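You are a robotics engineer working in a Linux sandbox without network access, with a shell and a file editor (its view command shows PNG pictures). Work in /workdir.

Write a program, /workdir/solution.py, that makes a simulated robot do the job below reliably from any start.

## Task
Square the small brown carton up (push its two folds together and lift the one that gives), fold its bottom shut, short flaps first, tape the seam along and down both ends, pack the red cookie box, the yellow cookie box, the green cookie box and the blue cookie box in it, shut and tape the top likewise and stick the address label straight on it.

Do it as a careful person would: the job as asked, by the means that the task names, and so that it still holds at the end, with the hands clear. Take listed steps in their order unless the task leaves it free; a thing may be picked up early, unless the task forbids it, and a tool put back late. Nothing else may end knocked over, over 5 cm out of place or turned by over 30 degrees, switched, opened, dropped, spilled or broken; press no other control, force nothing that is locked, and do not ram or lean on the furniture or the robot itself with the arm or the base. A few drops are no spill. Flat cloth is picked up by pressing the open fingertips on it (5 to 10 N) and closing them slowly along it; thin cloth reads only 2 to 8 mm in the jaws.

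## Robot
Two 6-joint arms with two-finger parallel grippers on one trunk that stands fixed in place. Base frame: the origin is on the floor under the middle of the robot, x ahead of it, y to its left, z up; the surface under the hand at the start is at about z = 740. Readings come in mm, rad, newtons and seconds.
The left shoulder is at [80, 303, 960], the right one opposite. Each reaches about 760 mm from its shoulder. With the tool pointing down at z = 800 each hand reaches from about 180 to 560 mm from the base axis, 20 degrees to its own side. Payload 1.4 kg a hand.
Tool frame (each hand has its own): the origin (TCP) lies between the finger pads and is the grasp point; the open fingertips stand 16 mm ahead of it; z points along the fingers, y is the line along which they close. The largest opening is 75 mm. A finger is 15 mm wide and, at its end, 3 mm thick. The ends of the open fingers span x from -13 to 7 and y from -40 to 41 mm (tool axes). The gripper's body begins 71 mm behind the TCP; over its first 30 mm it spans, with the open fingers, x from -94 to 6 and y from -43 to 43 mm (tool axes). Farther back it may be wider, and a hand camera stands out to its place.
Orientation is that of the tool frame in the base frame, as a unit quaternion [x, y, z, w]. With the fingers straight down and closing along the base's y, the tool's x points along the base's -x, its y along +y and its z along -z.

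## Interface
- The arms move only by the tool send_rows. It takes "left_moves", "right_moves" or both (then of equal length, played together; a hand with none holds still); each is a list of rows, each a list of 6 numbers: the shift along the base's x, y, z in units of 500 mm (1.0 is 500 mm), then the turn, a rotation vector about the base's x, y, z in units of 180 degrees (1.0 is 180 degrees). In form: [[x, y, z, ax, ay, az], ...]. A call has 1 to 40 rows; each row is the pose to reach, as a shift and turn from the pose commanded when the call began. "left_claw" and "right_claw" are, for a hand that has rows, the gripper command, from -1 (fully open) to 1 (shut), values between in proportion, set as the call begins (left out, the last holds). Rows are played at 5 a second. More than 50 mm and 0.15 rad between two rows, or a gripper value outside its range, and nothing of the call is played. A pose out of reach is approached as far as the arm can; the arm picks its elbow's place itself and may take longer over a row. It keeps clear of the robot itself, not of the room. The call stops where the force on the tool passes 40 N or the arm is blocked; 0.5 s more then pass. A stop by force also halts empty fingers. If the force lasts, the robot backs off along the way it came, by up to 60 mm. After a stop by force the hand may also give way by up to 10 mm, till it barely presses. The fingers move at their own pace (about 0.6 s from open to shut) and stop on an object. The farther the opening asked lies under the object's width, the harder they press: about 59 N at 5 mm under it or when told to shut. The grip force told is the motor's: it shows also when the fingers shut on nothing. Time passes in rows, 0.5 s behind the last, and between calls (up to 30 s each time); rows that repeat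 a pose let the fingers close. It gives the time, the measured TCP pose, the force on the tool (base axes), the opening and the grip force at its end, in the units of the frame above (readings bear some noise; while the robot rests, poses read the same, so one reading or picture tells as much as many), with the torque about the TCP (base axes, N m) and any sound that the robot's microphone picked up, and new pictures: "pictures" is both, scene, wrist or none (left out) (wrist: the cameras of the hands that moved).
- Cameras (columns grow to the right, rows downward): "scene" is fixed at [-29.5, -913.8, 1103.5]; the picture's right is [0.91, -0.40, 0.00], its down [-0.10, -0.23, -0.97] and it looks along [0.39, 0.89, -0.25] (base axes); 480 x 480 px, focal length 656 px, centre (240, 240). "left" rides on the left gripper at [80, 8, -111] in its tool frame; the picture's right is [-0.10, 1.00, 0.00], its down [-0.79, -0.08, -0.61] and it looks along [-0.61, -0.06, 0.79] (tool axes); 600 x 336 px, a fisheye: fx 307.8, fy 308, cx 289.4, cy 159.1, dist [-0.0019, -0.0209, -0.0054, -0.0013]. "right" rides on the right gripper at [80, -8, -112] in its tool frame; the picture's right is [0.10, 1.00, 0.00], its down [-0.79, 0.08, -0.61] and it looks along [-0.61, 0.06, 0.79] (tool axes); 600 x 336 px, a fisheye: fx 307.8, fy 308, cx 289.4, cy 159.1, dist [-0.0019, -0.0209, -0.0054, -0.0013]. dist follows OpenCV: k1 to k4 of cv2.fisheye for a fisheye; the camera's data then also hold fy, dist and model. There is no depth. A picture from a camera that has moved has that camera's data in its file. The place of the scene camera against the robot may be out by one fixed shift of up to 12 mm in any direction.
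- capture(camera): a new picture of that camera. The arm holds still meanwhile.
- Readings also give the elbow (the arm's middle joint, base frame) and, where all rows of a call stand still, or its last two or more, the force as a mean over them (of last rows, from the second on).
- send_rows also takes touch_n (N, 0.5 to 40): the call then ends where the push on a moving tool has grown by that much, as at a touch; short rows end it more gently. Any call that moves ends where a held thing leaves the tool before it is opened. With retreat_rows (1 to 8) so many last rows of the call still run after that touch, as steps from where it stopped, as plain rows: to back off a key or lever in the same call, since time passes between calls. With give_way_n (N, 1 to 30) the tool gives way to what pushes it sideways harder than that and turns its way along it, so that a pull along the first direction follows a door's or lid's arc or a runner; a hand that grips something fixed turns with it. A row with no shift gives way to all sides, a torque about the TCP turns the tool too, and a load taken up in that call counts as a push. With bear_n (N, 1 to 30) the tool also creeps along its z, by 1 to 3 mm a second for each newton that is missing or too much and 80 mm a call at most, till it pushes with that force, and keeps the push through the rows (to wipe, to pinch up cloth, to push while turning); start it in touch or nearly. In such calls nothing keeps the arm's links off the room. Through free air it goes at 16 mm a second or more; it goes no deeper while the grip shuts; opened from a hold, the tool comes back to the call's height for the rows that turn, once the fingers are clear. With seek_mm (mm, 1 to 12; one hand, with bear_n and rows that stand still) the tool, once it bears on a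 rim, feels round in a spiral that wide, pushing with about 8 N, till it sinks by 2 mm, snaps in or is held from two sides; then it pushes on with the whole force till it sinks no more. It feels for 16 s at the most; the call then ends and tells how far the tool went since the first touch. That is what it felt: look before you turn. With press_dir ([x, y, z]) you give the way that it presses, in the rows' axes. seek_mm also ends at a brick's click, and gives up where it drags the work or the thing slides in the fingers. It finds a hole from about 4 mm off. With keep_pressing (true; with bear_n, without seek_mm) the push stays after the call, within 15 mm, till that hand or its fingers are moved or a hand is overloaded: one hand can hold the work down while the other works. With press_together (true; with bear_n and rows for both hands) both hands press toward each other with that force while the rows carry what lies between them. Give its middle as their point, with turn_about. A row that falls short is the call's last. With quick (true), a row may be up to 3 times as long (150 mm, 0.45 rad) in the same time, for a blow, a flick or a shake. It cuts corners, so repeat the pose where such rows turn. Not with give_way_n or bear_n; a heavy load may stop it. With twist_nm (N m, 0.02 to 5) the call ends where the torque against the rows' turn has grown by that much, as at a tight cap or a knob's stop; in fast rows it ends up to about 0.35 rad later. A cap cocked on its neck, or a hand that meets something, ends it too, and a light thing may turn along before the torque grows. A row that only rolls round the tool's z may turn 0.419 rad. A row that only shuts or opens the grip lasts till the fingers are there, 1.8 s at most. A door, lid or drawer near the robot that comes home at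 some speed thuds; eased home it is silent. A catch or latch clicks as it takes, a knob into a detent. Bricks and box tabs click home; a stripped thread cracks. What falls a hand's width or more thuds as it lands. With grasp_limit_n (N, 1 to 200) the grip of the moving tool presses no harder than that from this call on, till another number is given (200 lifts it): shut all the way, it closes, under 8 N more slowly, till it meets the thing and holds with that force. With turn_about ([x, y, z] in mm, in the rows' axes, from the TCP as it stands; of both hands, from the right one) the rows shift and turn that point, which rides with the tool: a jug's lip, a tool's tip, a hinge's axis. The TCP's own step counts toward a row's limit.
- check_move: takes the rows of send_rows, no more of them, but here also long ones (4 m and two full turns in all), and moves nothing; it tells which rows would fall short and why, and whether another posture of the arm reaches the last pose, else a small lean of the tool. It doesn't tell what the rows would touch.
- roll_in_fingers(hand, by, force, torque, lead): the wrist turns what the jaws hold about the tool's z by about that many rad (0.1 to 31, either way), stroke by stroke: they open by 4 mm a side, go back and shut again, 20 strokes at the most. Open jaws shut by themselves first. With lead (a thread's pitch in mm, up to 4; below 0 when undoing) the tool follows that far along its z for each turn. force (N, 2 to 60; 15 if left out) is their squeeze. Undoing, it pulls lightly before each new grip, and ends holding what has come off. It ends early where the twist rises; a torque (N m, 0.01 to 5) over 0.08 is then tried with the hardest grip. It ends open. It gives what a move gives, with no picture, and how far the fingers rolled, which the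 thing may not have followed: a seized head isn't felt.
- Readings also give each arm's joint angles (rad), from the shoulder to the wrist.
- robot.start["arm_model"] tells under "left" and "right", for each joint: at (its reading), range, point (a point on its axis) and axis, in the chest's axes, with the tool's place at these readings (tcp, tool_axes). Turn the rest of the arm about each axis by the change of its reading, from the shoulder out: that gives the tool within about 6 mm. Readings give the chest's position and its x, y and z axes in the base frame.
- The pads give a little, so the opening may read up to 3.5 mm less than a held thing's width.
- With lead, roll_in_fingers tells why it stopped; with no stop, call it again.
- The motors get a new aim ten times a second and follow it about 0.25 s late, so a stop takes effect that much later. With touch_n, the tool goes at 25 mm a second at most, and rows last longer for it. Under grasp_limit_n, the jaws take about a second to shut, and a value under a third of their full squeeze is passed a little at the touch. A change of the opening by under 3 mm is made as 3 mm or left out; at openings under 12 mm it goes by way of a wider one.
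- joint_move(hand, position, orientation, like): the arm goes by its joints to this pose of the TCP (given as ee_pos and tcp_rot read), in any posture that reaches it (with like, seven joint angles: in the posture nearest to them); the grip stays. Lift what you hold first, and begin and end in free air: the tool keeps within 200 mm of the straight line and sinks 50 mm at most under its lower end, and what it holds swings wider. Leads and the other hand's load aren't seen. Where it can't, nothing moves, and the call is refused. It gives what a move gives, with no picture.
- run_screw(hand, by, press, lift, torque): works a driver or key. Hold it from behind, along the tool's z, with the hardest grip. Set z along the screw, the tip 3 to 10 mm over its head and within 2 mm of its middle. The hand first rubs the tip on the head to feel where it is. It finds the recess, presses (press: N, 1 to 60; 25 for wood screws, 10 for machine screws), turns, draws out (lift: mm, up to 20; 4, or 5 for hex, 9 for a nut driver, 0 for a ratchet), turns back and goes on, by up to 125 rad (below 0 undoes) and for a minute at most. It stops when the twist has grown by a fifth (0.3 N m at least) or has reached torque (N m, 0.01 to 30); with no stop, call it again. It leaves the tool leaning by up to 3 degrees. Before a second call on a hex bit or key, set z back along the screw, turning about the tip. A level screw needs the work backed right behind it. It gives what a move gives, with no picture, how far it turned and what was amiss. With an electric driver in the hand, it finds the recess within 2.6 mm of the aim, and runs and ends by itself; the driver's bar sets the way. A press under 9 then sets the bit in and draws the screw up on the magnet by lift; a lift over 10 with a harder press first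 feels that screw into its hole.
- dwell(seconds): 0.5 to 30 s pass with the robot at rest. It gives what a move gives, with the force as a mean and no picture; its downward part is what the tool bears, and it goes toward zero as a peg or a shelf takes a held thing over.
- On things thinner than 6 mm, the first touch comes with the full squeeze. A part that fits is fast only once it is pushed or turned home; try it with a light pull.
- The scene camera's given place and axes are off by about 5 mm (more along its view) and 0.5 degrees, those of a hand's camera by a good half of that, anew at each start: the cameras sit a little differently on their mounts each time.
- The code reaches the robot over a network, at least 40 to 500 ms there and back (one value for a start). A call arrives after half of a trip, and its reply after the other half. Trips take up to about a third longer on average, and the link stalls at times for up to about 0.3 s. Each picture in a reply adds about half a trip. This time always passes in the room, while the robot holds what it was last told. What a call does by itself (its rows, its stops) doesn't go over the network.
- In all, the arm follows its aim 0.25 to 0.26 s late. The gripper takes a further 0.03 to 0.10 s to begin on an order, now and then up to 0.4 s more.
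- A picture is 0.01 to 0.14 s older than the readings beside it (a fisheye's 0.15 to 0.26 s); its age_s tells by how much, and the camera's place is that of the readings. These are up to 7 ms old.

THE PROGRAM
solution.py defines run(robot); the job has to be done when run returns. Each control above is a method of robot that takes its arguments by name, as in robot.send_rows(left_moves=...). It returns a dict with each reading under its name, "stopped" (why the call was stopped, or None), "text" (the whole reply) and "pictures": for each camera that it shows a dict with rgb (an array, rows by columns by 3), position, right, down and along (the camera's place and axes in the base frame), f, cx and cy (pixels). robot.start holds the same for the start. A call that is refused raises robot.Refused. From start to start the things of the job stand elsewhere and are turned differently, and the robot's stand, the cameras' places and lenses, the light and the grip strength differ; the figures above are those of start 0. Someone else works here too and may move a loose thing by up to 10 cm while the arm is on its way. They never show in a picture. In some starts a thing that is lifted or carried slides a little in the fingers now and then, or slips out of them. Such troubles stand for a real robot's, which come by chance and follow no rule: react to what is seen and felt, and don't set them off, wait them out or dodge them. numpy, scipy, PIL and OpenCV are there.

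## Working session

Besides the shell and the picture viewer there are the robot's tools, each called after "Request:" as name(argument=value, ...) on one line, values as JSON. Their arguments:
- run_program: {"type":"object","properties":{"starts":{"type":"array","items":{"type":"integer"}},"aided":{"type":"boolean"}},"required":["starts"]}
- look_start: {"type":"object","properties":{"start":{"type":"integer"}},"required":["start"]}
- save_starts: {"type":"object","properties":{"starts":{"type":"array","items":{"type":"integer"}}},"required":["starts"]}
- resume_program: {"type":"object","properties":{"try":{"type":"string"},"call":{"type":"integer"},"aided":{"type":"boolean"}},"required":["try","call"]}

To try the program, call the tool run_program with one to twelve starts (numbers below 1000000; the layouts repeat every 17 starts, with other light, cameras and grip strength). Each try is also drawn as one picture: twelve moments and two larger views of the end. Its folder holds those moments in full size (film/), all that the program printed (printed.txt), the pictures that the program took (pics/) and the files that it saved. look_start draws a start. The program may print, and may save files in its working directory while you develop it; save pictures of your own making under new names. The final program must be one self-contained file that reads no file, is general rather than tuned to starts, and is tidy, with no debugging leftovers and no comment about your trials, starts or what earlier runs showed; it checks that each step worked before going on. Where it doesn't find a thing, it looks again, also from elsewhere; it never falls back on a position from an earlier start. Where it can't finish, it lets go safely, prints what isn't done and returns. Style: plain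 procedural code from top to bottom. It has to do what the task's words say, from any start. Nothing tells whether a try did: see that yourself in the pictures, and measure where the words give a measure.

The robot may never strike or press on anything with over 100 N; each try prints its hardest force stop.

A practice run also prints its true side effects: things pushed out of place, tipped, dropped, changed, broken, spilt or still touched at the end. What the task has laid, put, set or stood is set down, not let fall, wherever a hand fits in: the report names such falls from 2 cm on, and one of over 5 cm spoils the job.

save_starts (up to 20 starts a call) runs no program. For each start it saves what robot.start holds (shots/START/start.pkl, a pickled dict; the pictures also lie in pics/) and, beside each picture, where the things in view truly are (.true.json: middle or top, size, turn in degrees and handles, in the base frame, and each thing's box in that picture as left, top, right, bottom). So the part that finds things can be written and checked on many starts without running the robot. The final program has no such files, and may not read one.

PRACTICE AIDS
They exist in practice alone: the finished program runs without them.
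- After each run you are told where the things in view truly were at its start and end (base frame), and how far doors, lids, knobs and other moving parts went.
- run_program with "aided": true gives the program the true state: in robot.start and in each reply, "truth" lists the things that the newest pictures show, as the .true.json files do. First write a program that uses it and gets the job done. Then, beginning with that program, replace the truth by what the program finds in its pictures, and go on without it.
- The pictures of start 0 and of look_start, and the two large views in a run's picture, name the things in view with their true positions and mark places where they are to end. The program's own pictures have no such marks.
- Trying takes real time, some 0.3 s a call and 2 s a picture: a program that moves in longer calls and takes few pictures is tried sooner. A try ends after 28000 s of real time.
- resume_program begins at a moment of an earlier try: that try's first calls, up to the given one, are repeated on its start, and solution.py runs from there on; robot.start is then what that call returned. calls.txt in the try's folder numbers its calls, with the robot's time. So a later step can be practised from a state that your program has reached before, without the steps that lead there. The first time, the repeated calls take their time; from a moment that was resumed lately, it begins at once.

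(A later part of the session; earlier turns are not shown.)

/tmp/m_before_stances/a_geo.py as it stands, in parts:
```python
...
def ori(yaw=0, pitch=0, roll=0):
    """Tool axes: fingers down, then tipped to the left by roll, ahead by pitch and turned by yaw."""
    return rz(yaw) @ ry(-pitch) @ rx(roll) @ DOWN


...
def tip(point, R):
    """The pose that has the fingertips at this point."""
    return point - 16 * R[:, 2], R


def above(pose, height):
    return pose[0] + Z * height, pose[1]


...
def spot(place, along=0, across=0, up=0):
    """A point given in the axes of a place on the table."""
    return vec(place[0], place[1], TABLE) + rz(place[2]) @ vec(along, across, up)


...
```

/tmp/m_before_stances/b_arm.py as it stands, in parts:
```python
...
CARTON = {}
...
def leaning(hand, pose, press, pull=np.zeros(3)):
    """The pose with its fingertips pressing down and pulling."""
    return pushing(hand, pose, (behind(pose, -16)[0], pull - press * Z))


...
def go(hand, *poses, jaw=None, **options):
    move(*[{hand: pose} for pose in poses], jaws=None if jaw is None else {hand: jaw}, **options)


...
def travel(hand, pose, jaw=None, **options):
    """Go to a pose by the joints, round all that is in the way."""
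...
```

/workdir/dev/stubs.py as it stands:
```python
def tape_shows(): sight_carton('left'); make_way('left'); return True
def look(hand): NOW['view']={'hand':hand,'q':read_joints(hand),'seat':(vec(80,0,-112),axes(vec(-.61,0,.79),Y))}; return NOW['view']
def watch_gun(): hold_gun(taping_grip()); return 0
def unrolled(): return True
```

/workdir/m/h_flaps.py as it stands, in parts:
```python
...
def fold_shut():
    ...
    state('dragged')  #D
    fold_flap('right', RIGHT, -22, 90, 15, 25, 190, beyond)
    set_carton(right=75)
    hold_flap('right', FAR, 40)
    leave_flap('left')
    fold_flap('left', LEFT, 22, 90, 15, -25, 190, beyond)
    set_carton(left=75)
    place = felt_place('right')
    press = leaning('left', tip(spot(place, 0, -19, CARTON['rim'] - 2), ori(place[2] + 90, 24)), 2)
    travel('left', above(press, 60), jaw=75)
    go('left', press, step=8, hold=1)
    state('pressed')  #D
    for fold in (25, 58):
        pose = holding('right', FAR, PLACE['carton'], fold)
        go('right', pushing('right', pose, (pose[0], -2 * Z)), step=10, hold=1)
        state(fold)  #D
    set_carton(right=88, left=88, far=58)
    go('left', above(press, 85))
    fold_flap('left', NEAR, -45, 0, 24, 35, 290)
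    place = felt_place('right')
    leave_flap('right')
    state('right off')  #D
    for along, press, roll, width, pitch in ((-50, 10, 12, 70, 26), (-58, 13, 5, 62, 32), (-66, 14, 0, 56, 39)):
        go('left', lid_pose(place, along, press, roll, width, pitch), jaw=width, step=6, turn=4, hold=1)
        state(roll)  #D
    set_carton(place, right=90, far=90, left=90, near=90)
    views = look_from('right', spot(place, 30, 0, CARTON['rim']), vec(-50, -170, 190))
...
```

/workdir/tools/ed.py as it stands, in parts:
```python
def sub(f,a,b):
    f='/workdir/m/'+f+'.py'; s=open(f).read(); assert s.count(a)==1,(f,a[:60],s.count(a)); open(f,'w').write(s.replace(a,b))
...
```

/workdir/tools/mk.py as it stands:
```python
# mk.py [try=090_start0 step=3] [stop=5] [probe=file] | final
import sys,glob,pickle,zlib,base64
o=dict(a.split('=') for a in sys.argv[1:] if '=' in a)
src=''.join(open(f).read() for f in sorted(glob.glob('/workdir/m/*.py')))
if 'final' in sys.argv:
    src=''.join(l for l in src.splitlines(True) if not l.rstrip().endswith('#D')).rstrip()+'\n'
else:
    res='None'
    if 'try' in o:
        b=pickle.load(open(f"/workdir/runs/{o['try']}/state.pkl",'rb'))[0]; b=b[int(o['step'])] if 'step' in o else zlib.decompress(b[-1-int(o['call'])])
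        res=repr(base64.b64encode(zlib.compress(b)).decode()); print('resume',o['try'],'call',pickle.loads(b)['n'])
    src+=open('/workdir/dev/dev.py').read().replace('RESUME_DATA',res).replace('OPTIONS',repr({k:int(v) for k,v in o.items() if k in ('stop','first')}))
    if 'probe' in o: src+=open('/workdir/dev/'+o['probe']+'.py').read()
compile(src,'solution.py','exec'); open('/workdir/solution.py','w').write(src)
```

```bash
cd /workdir && python3 - <<'E'
exec(open('tools/ed.py').read())
sub('h_flaps',"""    press = leaning('left', tip(spot(place, 0, -19, CARTON['rim'] - 2), ori(place[2] + 90, 24)), 2)
    travel('left', above(press, 60), jaw=75)
    go('left', press, step=8, hold=1)
""","""    press, away = (tip(spot(place, 0, -19, CARTON['rim'] + up), ori(place[2] + 90, pitch)) for up, pitch in ((-2, 24), (83, 33)))
    travel('left', above(press, 60), jaw=75)
    go('left', leaning('left', press, 2), step=8, hold=1)
""")
sub('h_flaps',"    go('left', above(press, 85))\n","    go('left', away)\n")
E
cat tools/ed.py; python3 dev/sim.py "[5,6]" "[1]"; cat m/d_find.py m/z_run.py
```

```text
def sub(f,a,b):
    f='/workdir/m/'+f+'.py'; s=open(f).read(); assert s.count(a)==1,(f,a[:60],s.count(a)); open(f,'w').write(s.replace(a,b))
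def fn(f,name,new):
    "replace a whole function"
    import re
    f='/workdir/m/'+f+'.py'; s=open(f).read(); m=re.search(r'^def %s\(.*?\n\n\n'%name,s,re.S|re.M); assert m,name
    open(f,'w').write(s[:m.start()]+(new.strip('\n')+'\n\n\n' if new else '')+s[m.end():])
def add(f,new): open('/workdir/m/'+f+'.py','a').write(new.strip('\n')+'\n\n\n')
5.1 ok n372 22s | turn_over* r gun=0; turn_over r gun=0
6.1 ok n367 21s | 
# ---------------------------------------------------------------- finding the things

COOKIES = ('red', 'yellow', 'green', 'blue')
SURE = .42


def flat_carton(place):
    """Boxes of the flat carton; the place is its middle, and its yaw points to the fold that gives."""
    boxes = [block(place, (u, 0, z), size) for u, z, size in (
        (-75, 1.5, (194, 250, 3)), (75, 9.7, (194, 250, 3)), (-75, 3, (200, 100, 6)), (75, 8.2, (200, 100, 6)))]
    return boxes + [(spot(place, u, 0, z), rz(place[2]) @ ry(-2), vec(72, 122, 1.5)) for u, z in ((-100, 7.1), (100, 4.1))]


def leaflet(place):
    """The leaning leaflet with its prop; the place is its middle, and its yaw points to its back."""
    return [(spot(place, 0, 0, 133), rz(place[2]) @ ry(36), vec(6, 215, 168)), block(place, (50, 0, 65), (100, 430, 130))]


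def blocks(*parts):
    return lambda place: [block(place, centre, size) for centre, size in parts]


def red_of_gun(place):
    hub = [(spot(place, 35, 8, 55), rz(place[2] + yaw), vec(36.5, 15.1, 1)) for yaw in range(0, 180, 45)]
    return hub + [block(place, (-91, -18, 29), (124, 22, 26))]


def cookie_kinds(name):
    """How a cookie box looks with its print up, with its print down, on its side and on its end."""
    def kind(size, pattern):
        lengthwise, middle = vec(*size) == 84, Z * size[2] / 2
        return dict(pattern=pattern + [(name, size[2], -.4, 0, (size[1] / 2 + 7) * s, 60, 8) for s in (1, -1)],
                    colour=name, shape=blocks((middle, np.where(lengthwise, 70, size))), bulk=blocks((middle, size)),
                    rest=blocks(*[(middle + 38.6 * s * lengthwise, np.where(lengthwise, 7, size)) for s in (1, -1)]),
                    searches=(22, 12, 7, 6), top=size[2], views=2)

    def ends(height, width):
        return [('brown', height, .4, 39 * s, 0, 4, width - 6) for s in (1, -1)]

    printed = [('grey', 38, 1.5, 0, 0, 44, 26)] + [(name, 38, 1, u, n, 10, 14) for u in (-28, 28) for n in (-18, 18)]
    return [kind((84, 54, 38), printed + ends(38, 54)),
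            kind((84, 54, 38), [(name, 38, 3, 0, 0, 66, 50)] + ends(38, 54)),
            kind((84, 38, 54), [(name, 54, 3, 0, 0, 66, 34)] + ends(54, 38)),
            kind((54, 38, 84), [('brown', 84, 2, 0, 0, 50, 34), (name, 10, 2, 0, 0, 50, 34)])]


# How each thing looks: a pattern of patches to locate it, the colour and shape to fit, its other parts, its bulk.
KINDS = {
    'flat': dict(pattern=[('brown', 8, 2, 0, 0, 350, 250)] + [('brown', 8, -.2, 195 * s, 0, 30, 250) for s in (1, -1)]
                 + [('brown', 8, -.2, 0, 145 * s, 350, 30) for s in (1, -1)],
                 colour='brown', shape=flat_carton, rest=blocks(), bulk=blocks(((0, 0, 6), (350, 250, 12)))),
    'gun': dict(pattern=[('red', 35, 2, -91, -18, 120, 20), ('red', 56, 2, 35, 8, 52, 52), ('red', 35, -.3, -175, -18, 20, 20)]
                + [('brown', 56, .3, 35 + u, 8 + n, 14, 14) for u, n in ((46, 0), (-46, 0), (0, 46), (0, -46))],
                colour='red', shape=red_of_gun, rest=blocks(((28, 8, 27), (124, 90, 53))),
                bulk=blocks(((-88, -18, 22), (132, 26, 44)), ((30, 8, 29), (122, 112, 58)), ((118, -35, 29), (72, 60, 58)))),
    'label': dict(pattern=[('pale', 75, 3, 0, 0, 112, 74), ('pale', 75, -1, 71, 0, 22, 110)]
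                  + [('pale', 75, -1, 14, 49 * s, 88, 16) for s in (1, -1)] + [('grey', 75, 1, 26, 0, 116, 116)],
                  colour='pale', shape=blocks(((0, 0, 75), (114, 76, .2))), rest=blocks(),
                  bulk=blocks(((26, 0, 37), (118, 120, 75)), ((0, 0, 75), (114, 76, 2)))),
    'leaflet': dict(pattern=[('brown', z, w, u, n, 30, b) for z, u, row in ((190, 41, (155, 50, -55, -160)), (115, -13, (155, 50, -55)),
                                                                          (40, -68, (102, -104)))
                             for middle in row for w, n, b in ((1, middle, 50), (-.4, middle - 55, 16), (-.4, middle + 55, 16))],
                    bulk=leaflet),
    **{name: cookie_kinds(name)[0] for name in COOKIES},
}


def put(name, place):
    PLACE[name] = vec(place[0], place[1], wrap(place[2]))
    SOLID[name] = KINDS[name]['bulk'](place)


def around(name):
    """Boxes of all other things."""
    return [box for other in set(SOLID) - {name, 'table', 'unknown', 'wall'} for box in SOLID[other]]


def fitted(name, kind, views, place):
    """The place near this one at which a thing of this kind fits the views, and how well."""
    kind = {'spread': (10, 10, 10), 'searches': (22, 12, 6, 4), **kind}
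    share = 1
    if 'shape' in kind:
        place, share = fit(views, kind['colour'], kind['shape'], np.r_[place, 0][:len(kind['spread'])], vec(*kind['spread']),
                           lambda x: kind['rest'](x) + around(name), kind['searches'])
    log(name, kind.get('top', ''), place, share, miss(name, place))  #D
    return place, share


def confirm(name, views, place, sure=SURE):
    """Note where a thing is, if it shows in the views at about this place."""
    place, share = fitted(name, KINDS[name], views, place)
    if share > sure:
        put(name, place)
    return share > sure


def find(name, kinds, views, centre, radius, yaws):
    """Note where a thing is and which of these kinds it looks like; False if it does not show."""
    best = 0
    for kind in kinds:
        place, score = locate(views, kind['pattern'], centre, radius, yaws)
        if score < .45 - .25 * (name == 'carton') or len(kinds) > 1: log('score', name, place, score)  #D
        if score > kind.get('least', .2):
            place, share = fitted(name, kind, views, place)
            if share > SURE and share + score > best:
                best, KINDS[name] = share + score, kind
                put(name, place)
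    return best > 0


def calibrate(views, place):
    """Find the joint offsets and camera mounts with which all views agree on the flat carton."""
    def shape(x):
        for hand, part in zip(HANDS, x[3:].reshape(2, -1)):
            q = solve(hand, vec(350, 300 * SIDE[hand], 850), DOWN)
            base = frames(hand, q)[-1][0] - frames(hand, q + part[:6])[-1][0] + part[12:]
            ARM[hand].update(offset=part[:6].copy(), mount=part[6:12].copy(), base=base)
        return flat_carton(x)

    per_arm = np.r_[np.radians([.7, .7, .7, 2.5, 2.5, 2.5]), 2, 2, 2, np.radians([.3, .3, .3]), 2.5, 2.5, 2.5]
    x, share = fit(views, 'brown', shape, np.r_[place, np.zeros(30)], np.r_[30, 30, 8, per_arm, per_arm],
                   lambda x: SOLID['trunk'], (45, 25, 12, 6, 4))
    shape(x)
    for hand in HANDS:
        ARM[hand]['aim'] = where(hand) + (0,)
    return x[:3], share


def right_way_round(views, place):
    """The flat carton's place or its half turn, whichever has the dark slots between the upper flaps."""
    def slot_light(place):
        points = np.array([[spot(place, u, s * n, 10) for u in range(-33, -16, 2)] for s in (1, -1) for n in range(58, 118, 6)])
        lines = np.concatenate([sample(view['light'], at)[sample(view['open'], at).min(1) > .99]
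                                for view in views for at in [pixels(view, points)]])
        return (lines.min(1) - lines.max(1)).sum() / (len(lines) + 1)

    return min((place, place + (0, 0, 180)), key=slot_light)


def sweep(hand):
    """Views of this hand's side of the table from high up."""
    views = []
    for swing, reach, yaw in ((25, 270, 95), (25, 270, 25), (-5, 260, -5), (-5, 400, -5), (-35, 400, -35), (-45, 280, -45)):
        travel(hand, (shoulder(hand) + heading(SIDE[hand] * swing) * reach + Z * 5, ori(SIDE[hand] * yaw)), jaw=75, hold=1)
        views.append(look(hand))
    return views


def table_views(hands):
    views = []
    for hand in hands:
        for other in set(hands) - {hand}:
            make_way(other)
        for x, y in ((300, 430), (520, 350), (520, 80), (330, 120)):
            views += look_from(hand, vec(x, y * SIDE[hand], TABLE), vec(-100, 0, 330))
    return views


def near_views(target, hands, fewest):
    """Yields a growing list of views that the nearest of these hands takes of a point."""
    hand, *others = sorted(hands, key=lambda hand: length(target - shoulder(hand)))
    for other in others:
        make_way(other)
    views = []
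    for turn in (0, 60, -60):
        views += look_from(hand, target, heading(yaw_of(shoulder(hand) - target) + turn) * 130 + Z * 300, earlier=views)
        if views and (len(views) >= fewest or turn < 0):
            yield views


def sight(name, yaws=range(0, 360, 5), hands=HANDS):
    """Look at a thing again with a free hand: from near by, from elsewhere and at last all over the table."""
    hands = [hand for hand in hands if not ARM[hand]['holds']]
    kinds = cookie_kinds(name) if name in COOKIES else [KINDS[name]]
    for lost in (False, True):
        place = locate(table_views(hands), kinds[0]['pattern'], (400, 50), 640, yaws)[0] if lost else PLACE[name]
        target = spot(place, up=kinds[0].get('top', 0) * .6)
        if any(find(name, kinds, views, target, 150, yaws) for views in near_views(target, hands, kinds[0].get('views', 1))):
            return PLACE[name]
    raise RuntimeError(f'the {name} was not found')


def survey():
    """Look the table over, calibrate both arms on the flat carton and note where everything lies."""
    SOLID['unknown'] = [block((0, 0, 0), (0, 0, 45), (3000, 3000, 90))]
    SOLID['unknown'] += [leaflet((*heading(yaw)[:2] * 620, yaw))[0] for yaw in (-20, 15, 50)]
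    views = []
    for hand in reversed(HANDS):
        make_way(OTHER[hand])
        views += sweep(hand)
    place, score = locate(views, KINDS['flat']['pattern'], (400, 100), 320, range(0, 180, 4))
    if score < .3:
        raise RuntimeError('the flat carton was not found')
    middle = spot(place)
    for hand in HANDS:
        qs = np.concatenate([viewpoints(hand, middle, middle + heading(yaw) * 150 + Z * 290, 70)[0] for yaw in range(0, 360, 72)])
        chosen = [read_joints(hand)]
        for _ in range(9):
            chosen.append(qs[length((qs[:, None] - chosen) * (1, 1, 1, 1, 1, .5)).min(1).argmax()])
        for q in sorted(chosen[1:], key=lambda q: q[5]):
            if route(hand, joints(hand, aim(hand)), q, 75, 20):
                travel(hand, pose_at(hand, q), hold=1)
                views.append(look(hand))
        make_way(hand)
    place, share = calibrate(views, right_way_round(views, calibrate(views, place)[0]))
    log('cal', place, share, miss('flat', place))  #D
    for h in HANDS: log(h, np.degrees(ARM[h]['offset']), ARM[h]['base'], ARM[h]['mount'][:3], np.degrees(ARM[h]['mount'][3:]))  #D
    put('flat', place)
    for name in ('leaflet', 'gun', 'label') + COOKIES:
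        PLACE[name] = place
        yaws = PLACE['leaflet'][2] + np.arange(-85, 86, 5) if name == 'label' else range(0, 360, 5)
        if not find(name, [KINDS[name]], views, (400, 50), 640, yaws):
            sight(name, yaws)
    del SOLID['unknown']
    mark_table()


def mark_table():
    """Note the part of the table that may be used: it runs along the leaflet and reaches as far as the things lie."""
    boxes = [box for name in PLACE for box in SOLID[name]]
    near, right, _ = ((mark_points(boxes, edge_marks(boxes))[0] - spot(PLACE['leaflet'])) @ rz(PLACE['leaflet'][2])).min(0)
    ROOM['top'] = block(PLACE['leaflet'], (near / 2, right + 520, 0), (-near, 1040, 2000))
    GUN['home'] = PLACE['gun']


def on_table(place):
    return -box_distance(spot(place), ROOM['top'])


STEPS = [('finding the things', survey), ('laying the carton straight', lay_flat_straight),
         ('squaring the carton up', square_up), ('standing it bottom up', stand_on_its_top),
         ('folding its bottom shut', fold_shut), ('taking the tape gun', take_gun), ('taping the bottom', tape_seam),
         ('laying the tape gun aside', park_gun), ('turning the carton over', turn_over), ('packing the cookie boxes', pack),
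         ('folding the top shut', fold_shut), ('taking the tape gun again', take_gun), ('taping the top', tape_seam),
         ('laying the tape gun down', lay_gun_down), ('sticking the label on', stick_label), ('putting the tape gun back', return_gun)]


def let_go(hand):
    """Set down what a hand carries, open it and draw it back."""
    if hand == 'right' and 'taken' in GUN and 'gun' not in SOLID and ARM[hand]['holds']:
        put_gun_down(GUN['taken'])
    elif len(ARM[hand]['load']):
        with suppress(RuntimeError):
            shift(hand, Z * (TABLE + 38 - aim(hand)[0][2]), touch_n=8)
    grip(hand, min(opening(hand) + 15, 75))
    drop_load(hand)
    go(hand, above(behind(aim(hand), 45), 25))


def run(robot):
    begin(robot)
    for number, (_, step) in enumerate(STEPS):
        try:
            step()
        except (RuntimeError, robot.Refused) as trouble:
            print(f'Stopped because {trouble}. Not done: ' + ', '.join(name for name, _ in STEPS[number:]) + '.')
            for hand in HANDS:
                with suppress(RuntimeError, robot.Refused):
                    let_go(hand)
            return
    print('The carton is packed, taped and labelled.')
```

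```bash
cd /workdir && cat m/f_cookie.py m/j_pack.py
```

```text
# ---------------------------------------------------------------- moving cookie boxes about

PACK_PITCH = -8


def lies_flat(name):
    return KINDS[name]['top'] == 38


def cookie_pose(place, turn, pitch, roll=0):
    return tip(spot(place, up=22 + abs(roll) / 7), ori(place[2] + turn, pitch, roll))


def cookie_grips(hand, name, place, pitches=(PACK_PITCH, 5, 18, 30, 40, 46, 51), rolls=(0, 8, -8), spare=4):
    """The (turn, pitch, roll) with which a hand can take a cookie box at this place, plain ones first."""
    for style in [(turn, pitch, roll) for roll in rolls for pitch in pitches for turn in (0, 180)]:
        pose = cookie_pose(place, *style)
        if lies_flat(name) and fits(hand, (pose, above(pose, 50)), 75, (name, 'arm'), spare + 1, spare):
            yield style


def take_cookie(hand, name, style, goal):
    """Grasp a cookie box and carry it to a pose; False if it has moved, did not come along or slipped out."""
    travel(hand, above(cookie_pose(PLACE[name], *style), 45), jaw=75, hold=1)
    if confirm(name, [look(hand)], PLACE[name]):
        pose = cookie_pose(PLACE[name], *style)
        if not fits(hand, [pose, above(pose, 50)], 75, (name, 'arm'), 0, 0):
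            return False
        go(hand, above(pose, 30), pose, step=15, hold=1)
        del SOLID[name]
        with suppress(Slipped):
            if 46 < grip(hand, 0, 15) < 58:
                go(hand, above(pose, 50), step=20)
                log('took', name, style, opening(hand), truth(name))  #D
                ARM[hand]['load'] = np.array([(*(vec(u, n, -2) @ ori(0, style[1]) + 16 * Z), 22) for u in (-26, 0, 26) for n in (-11, 11)])
                travel(hand, goal)
                if opening(hand) > 46:
                    return True
        grip(hand, 75)
        drop_load(hand)
        shift(hand, Z * max(0, TABLE + 100 - aim(hand)[0][2]))
        PLACE[name] = vec(*aim(hand)[0][:2], 0)
    sight(name)
    return False


def drop_load(hand):
    ARM[hand]['load'] = np.zeros((0, 4))


def free_places(name):
    """Places on the table with room for a cookie box, those near the left hand first."""
    places = np.random.default_rng(0).uniform((200, -250, 0), (720, 535, 180), (4000, 3))
    centres = np.c_[places[:, :2], np.full(len(places), TABLE + 10)]
    places = places[np.min([box_distance(centres, box) for box in around(name)], 0) > 66]
    return sorted((place for place in places if on_table(place) > 20), key=lambda place: length(place[:2] - (410, 430)))


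def carry_plans(name, wishes):
    """Ways to carry a cookie box, as (hand, grip, new place, pose there), for each (hand, test of a place) in turn."""
    for hand, wanted in wishes:
        styles = list(cookie_grips(hand, name, PLACE[name]))
        for place in filter(wanted, free_places(name) if styles else []):
            for style in styles[:4]:
                for end in cookie_grips(hand, name, place, style[1:2], (0,), 7):
                    yield hand, style, place, cookie_pose(place, *end)


def draw_plans(name, top, hands, room, merit):
    """Ways to draw a thing over the table with shut fingers on the point top, as (hand, first pose, step).

    room and merit judge a place; the best places come first.
    """
    place = PLACE[name]
    steps = [step for far in (35, 55, 80, 110) for step in heading(np.arange(0, 360, 20)) * far if on_table(place + step) > 0
             and min(room(place + step * s) for s in (.25, .5, .75, 1)) > min(8, room(place) - 1)]
    for step in sorted(steps, key=lambda step: merit(place + step) + 2 * min(room(place + step), 30), reverse=True):
        for slant, off in ((0, 0), (20, 0), (32, 0), (-15, 0), (39, 0), (39, -15), (-15, 15), (-30, 15)):
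            for hand, side in ((hand, side) for hand in hands for side in (1, -1)):
                out = yaw_of(top - shoulder(hand))
                pose = tip(top + heading(out) * off, ori(out + 90 * side, 0, -slant * side))
                if fits(hand, [(pose[0] + by + Z * up, pose[1]) for by in (0, step) for up in (0, 45)], 0, (name, 'arm')):
                    yield hand, pose, step


def draw(name, plans, press, pull):
    """Draw a thing that no hand can grasp to a better place."""
    plan = next(plans, None)
    if plan is None:
        raise RuntimeError(f'the {name} is out of reach')
    hand, pose, step = plan
    log('draw', name, PLACE[name], hand, step, np.degrees(joints(hand, pose)))  #D
    if name in COOKIES:
        free_hand(hand)
    travel(hand, above(pose, 35), jaw=0, hold=1)
    way = [leaning(hand, (pose[0] + step * s - 2 * Z, pose[1]), press, unit(step) * pull * (s > 0)) for s in np.linspace(0, 1, 5)]
    go(hand, way[0], pace=8, hold=1)
    go(hand, *way, step=8, hold=2)
    go(hand, (pose[0] + step + 45 * Z, pose[1]))
    put(name, PLACE[name] + step)
    log('drawn', truth(name))  #D


def cookie_draws(name):
    """Ways to draw a cookie box to where it can be grasped or, if it stands on edge, sideways so that it falls flat."""
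    def room(place):
        rim = np.array([spot(place, u, n, 8) for u in (-42, -14, 14, 42) for n in (-27, 0, 27)])
        return min(box_distance(rim, box).min() for box in around(name))

    def merit(place):
        return 200 * any(any(cookie_grips(hand, name, place, spare=8)) for hand in HANDS) - length(place[:2] - (410, 300))

    top = spot(PLACE[name], up=KINDS[name]['top'])
    if not lies_flat(name):
        for side in sorted(heading(PLACE[name][2] + vec(90, -90)), key=lambda side: -room(PLACE[name] + 60 * side)):
            yield from (plan for plan in draw_plans(name, top + 8 * side, HANDS, room, merit) if length(plan[2] - 65 * side) < 28)
    yield from draw_plans(name, top, HANDS, room, merit)


def draw_cookie(name):
    before = PLACE[name]
    sight(name)
    for press in (4, 9):
        if length((PLACE[name] - before)[:2]) < 10:
            draw(name, cookie_draws(name), press, 1)
            sight(name)


def free_hand(hand):
    if ARM[hand]['holds']:
        leave_flap(hand)
    make_way(OTHER[hand])


def packing_grips(name, place, spare):
    return cookie_grips('left', name, place, (PACK_PITCH,), spare=spare)


def packable(name, place, spare):
    return any(packing_grips(name, place, spare))


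def rearrange(name, good):
    """Carry a cookie box, if need be from one hand to the other, until good(place, margin) holds."""
    def handy(place):
        return any(cookie_grips('left', name, place, rolls=(0,), spare=8))

    for _ in range(9):
        if good(PLACE[name], 0):
            return
        wishes = [('left', lambda place: good(place, 12) and packable(name, place, 7)), ('left', lambda place: good(place, 12))]
        plan = next(carry_plans(name, wishes + [(hand, handy) for hand in HANDS if not handy(PLACE[name])]), None)
        if plan is None:
            draw_cookie(name)
            continue
        hand, style, place, pose = plan
        log('carry', name, PLACE[name], hand, style, place)  #D
        free_hand(hand)
        if take_cookie(hand, name, style, above(pose, 45)):
            with suppress(Slipped):
                go(hand, above(pose, 1), step=12, hold=1)
            grip(hand, 75)
            drop_load(hand)
            put(name, place)
            go(hand, above(pose, 45), hold=1)
            if not confirm(name, [look(hand)], place):
                sight(name)
    raise RuntimeError(f'the {name} cookie box could not be moved to a good place')


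def make_room(zone):
    """Move the cookie boxes out of these boxes, to the left hand's side."""
    def good(place, margin):
        return min(box_distance(spot(place, u), box) for box in zone for u in (-18, 18)) > 27 + margin and place[1] > 180 + 8 * margin

    for name in sorted(COOKIES, key=lambda name: -PLACE[name][1]):
        rearrange(name, good)


# ---------------------------------------------------------------- turning the carton over and packing it

# Fingertips along, across and above the carton's middle, and the hand's roll, on the way down to a near or far corner.
WAYS_IN = {NEAR: ((28, 0, 219, 14), (42, -11, 140, 2), (50, -18, 90, 0), (52, -21, 60, 0), (53, -22, 32, 0)),
           FAR: ((28, 8, 219, 14), (42, 24, 140, 15), (50, 35, 90, 17), (52, 40, 62, 17), (53, 41, 42, 17))}
TURNING_PLACE = vec(425, 0, -90)
PACKING_PLACE = vec(362, 88, -124)


def squeezing(place, height, turn, half, force=0):
    """Both hands' shut fingers nearly level against the end walls, rolled by turn."""
    poses = {}
    for hand in HANDS:
        inward = heading(place[2]) * SIDE[hand]
        z = unit(inward + .22 * heading(place[2] + 90) - .19 * Z)
        point = spot(place, up=height) - inward * half
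        R = rotation(-SIDE[hand] * z * np.radians(turn)) @ axes(z, -Z)
        poses[hand] = pushing(hand, tip(point, R), (point, force * inward))
    return poses


def turn_over():
    """Squeeze the carton between both hands, roll it over in the air and stand it on its taped bottom."""
    place, end = sight_carton('right'), TURNING_PLACE
    for hand, pose in squeezing(place, 105, 105, 135).items():
        travel(hand, pose, jaw=0)
    move(squeezing(place, 105, 105, 108), step=6, hold=1)
    move(squeezing(place, 105, 105, 105, 8), step=1, hold=3)
    state('squeezed')  #D
    move(squeezing(end, 163, 105, 105, 8), step=12, hold=1)
    state('lifted')  #D
    if length(behind(where('left'), -16)[0] - behind(where('right'), -16)[0]) < 190:
        raise RuntimeError('the carton slid from between the hands')
    move(*[squeezing(end, 163, turn, 105, 8) for turn in range(75, -76, -30)], step=12, turn=5, hold=1)
    state('rolled')  #D
    move(squeezing(end, 70, -75, 105, 8), step=8, hold=2)
    state('down')  #D
    move(squeezing(end, 70, -75, 108), squeezing(end, 88, -75, 124), step=4)
    CARTON.update(rim=101, folds=[0, 0, 0, 0])
    set_carton(end)
    for hand in HANDS:
        make_way(hand)


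def packing_poses(end, row):
    """The way down into the corner between two walls; the camera passes over the flap at that end."""
    place = felt_place('right')
    return [tip(spot(place, along if end == RIGHT else -along, across, up), rz(place[2]) @ rx(roll) @ ori(180 - end, PACK_PITCH))
            for along, across, up, roll in WAYS_IN[row]]


def put_in(name, end, row):
    """Take a cookie box, lower it into a corner of the carton, let go, and see where it has got to."""
    if not take_cookie('left', name, next(packing_grips(name, PLACE[name], 4)), packing_poses(end, row)[0]):
        return
    poses = packing_poses(end, row)
    with suppress(Slipped):
        go('left', *poses[1:], step=14, turn=4, hold=2)
    log(name, truth(name)); state('in')  #D
    grip('left', 61)
    drop_load('left')
    go('left', *[pose for pose in poses[:0:-1] if pose[0][2] > aim('left')[0][2]], poses[0], step=14, turn=4, hold=1)
    PLACE[name], score = locate([look('left')], [(name, 44, 1, 0, 0, 10, 24)], spot(PLACE['carton']), 72, range(0, 180, 20))
    log(name, truth(name), score); state('out')  #D
    if score < .25:
        sight(name)


def pack():
    """Draw the carton to where the left hand reaches both its ends, and put the cookie boxes in."""
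    corners = [(LEFT, NEAR), (LEFT, FAR), (RIGHT, NEAR), (RIGHT, FAR)]
    for _ in range(20):
        name = max((name for name in COOKIES if name in SOLID),
                   key=lambda name: (packable(name, PLACE[name], 4), any(cookie_grips('left', name, PLACE[name]))))
        if not ARM['right']['holds']:
            make_way('left')
            sight_carton('right')
            hold_flap('right', FAR, 50)
            drag_carton('right', PACKING_PLACE)
            sight_carton('left')
        elif not packable(name, PLACE[name], 4):
            rearrange(name, lambda place, margin: packable(name, place, 4 + margin / 4))
        else:
            put_in(name, *corners[0])
            if name not in SOLID or box_distance(spot(PLACE[name]), block(PLACE['carton'], (0, 0, 0), (200, 150, 10))) < 0:
                SOLID.pop(name, None)
                del corners[0]
            if not corners:
                return
    raise RuntimeError(f'the {name} cookie box could not be packed')
```

```bash
cd /workdir && python3 tools/mk.py final && wc solution.py && cp solution.py /workdir/src/final_146.py && python3 -m pyflakes solution.py 2>&1 | head; grep -n "log(\|state(\|truth\|watch(" solution.py | head; nohup python3 dev/sim.py "[0,1,3,4,5,6,7,8,9,10,11,12,13,14,15,16]" "[2,3,4,5,6,7,8,9]" > /tmp/sim146.txt 2>&1 &
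```

```text
 2046 12584 92088 solution.py
python3.13: No module named pyflakes
475:# Hue, half its range and least saturation, in the plane of log(red / green) and log(green / blue).
533:    tint = -np.diff(np.log(rgb + 4), axis=2)
535:    light = np.log(rgb.mean(2) + 4)
```

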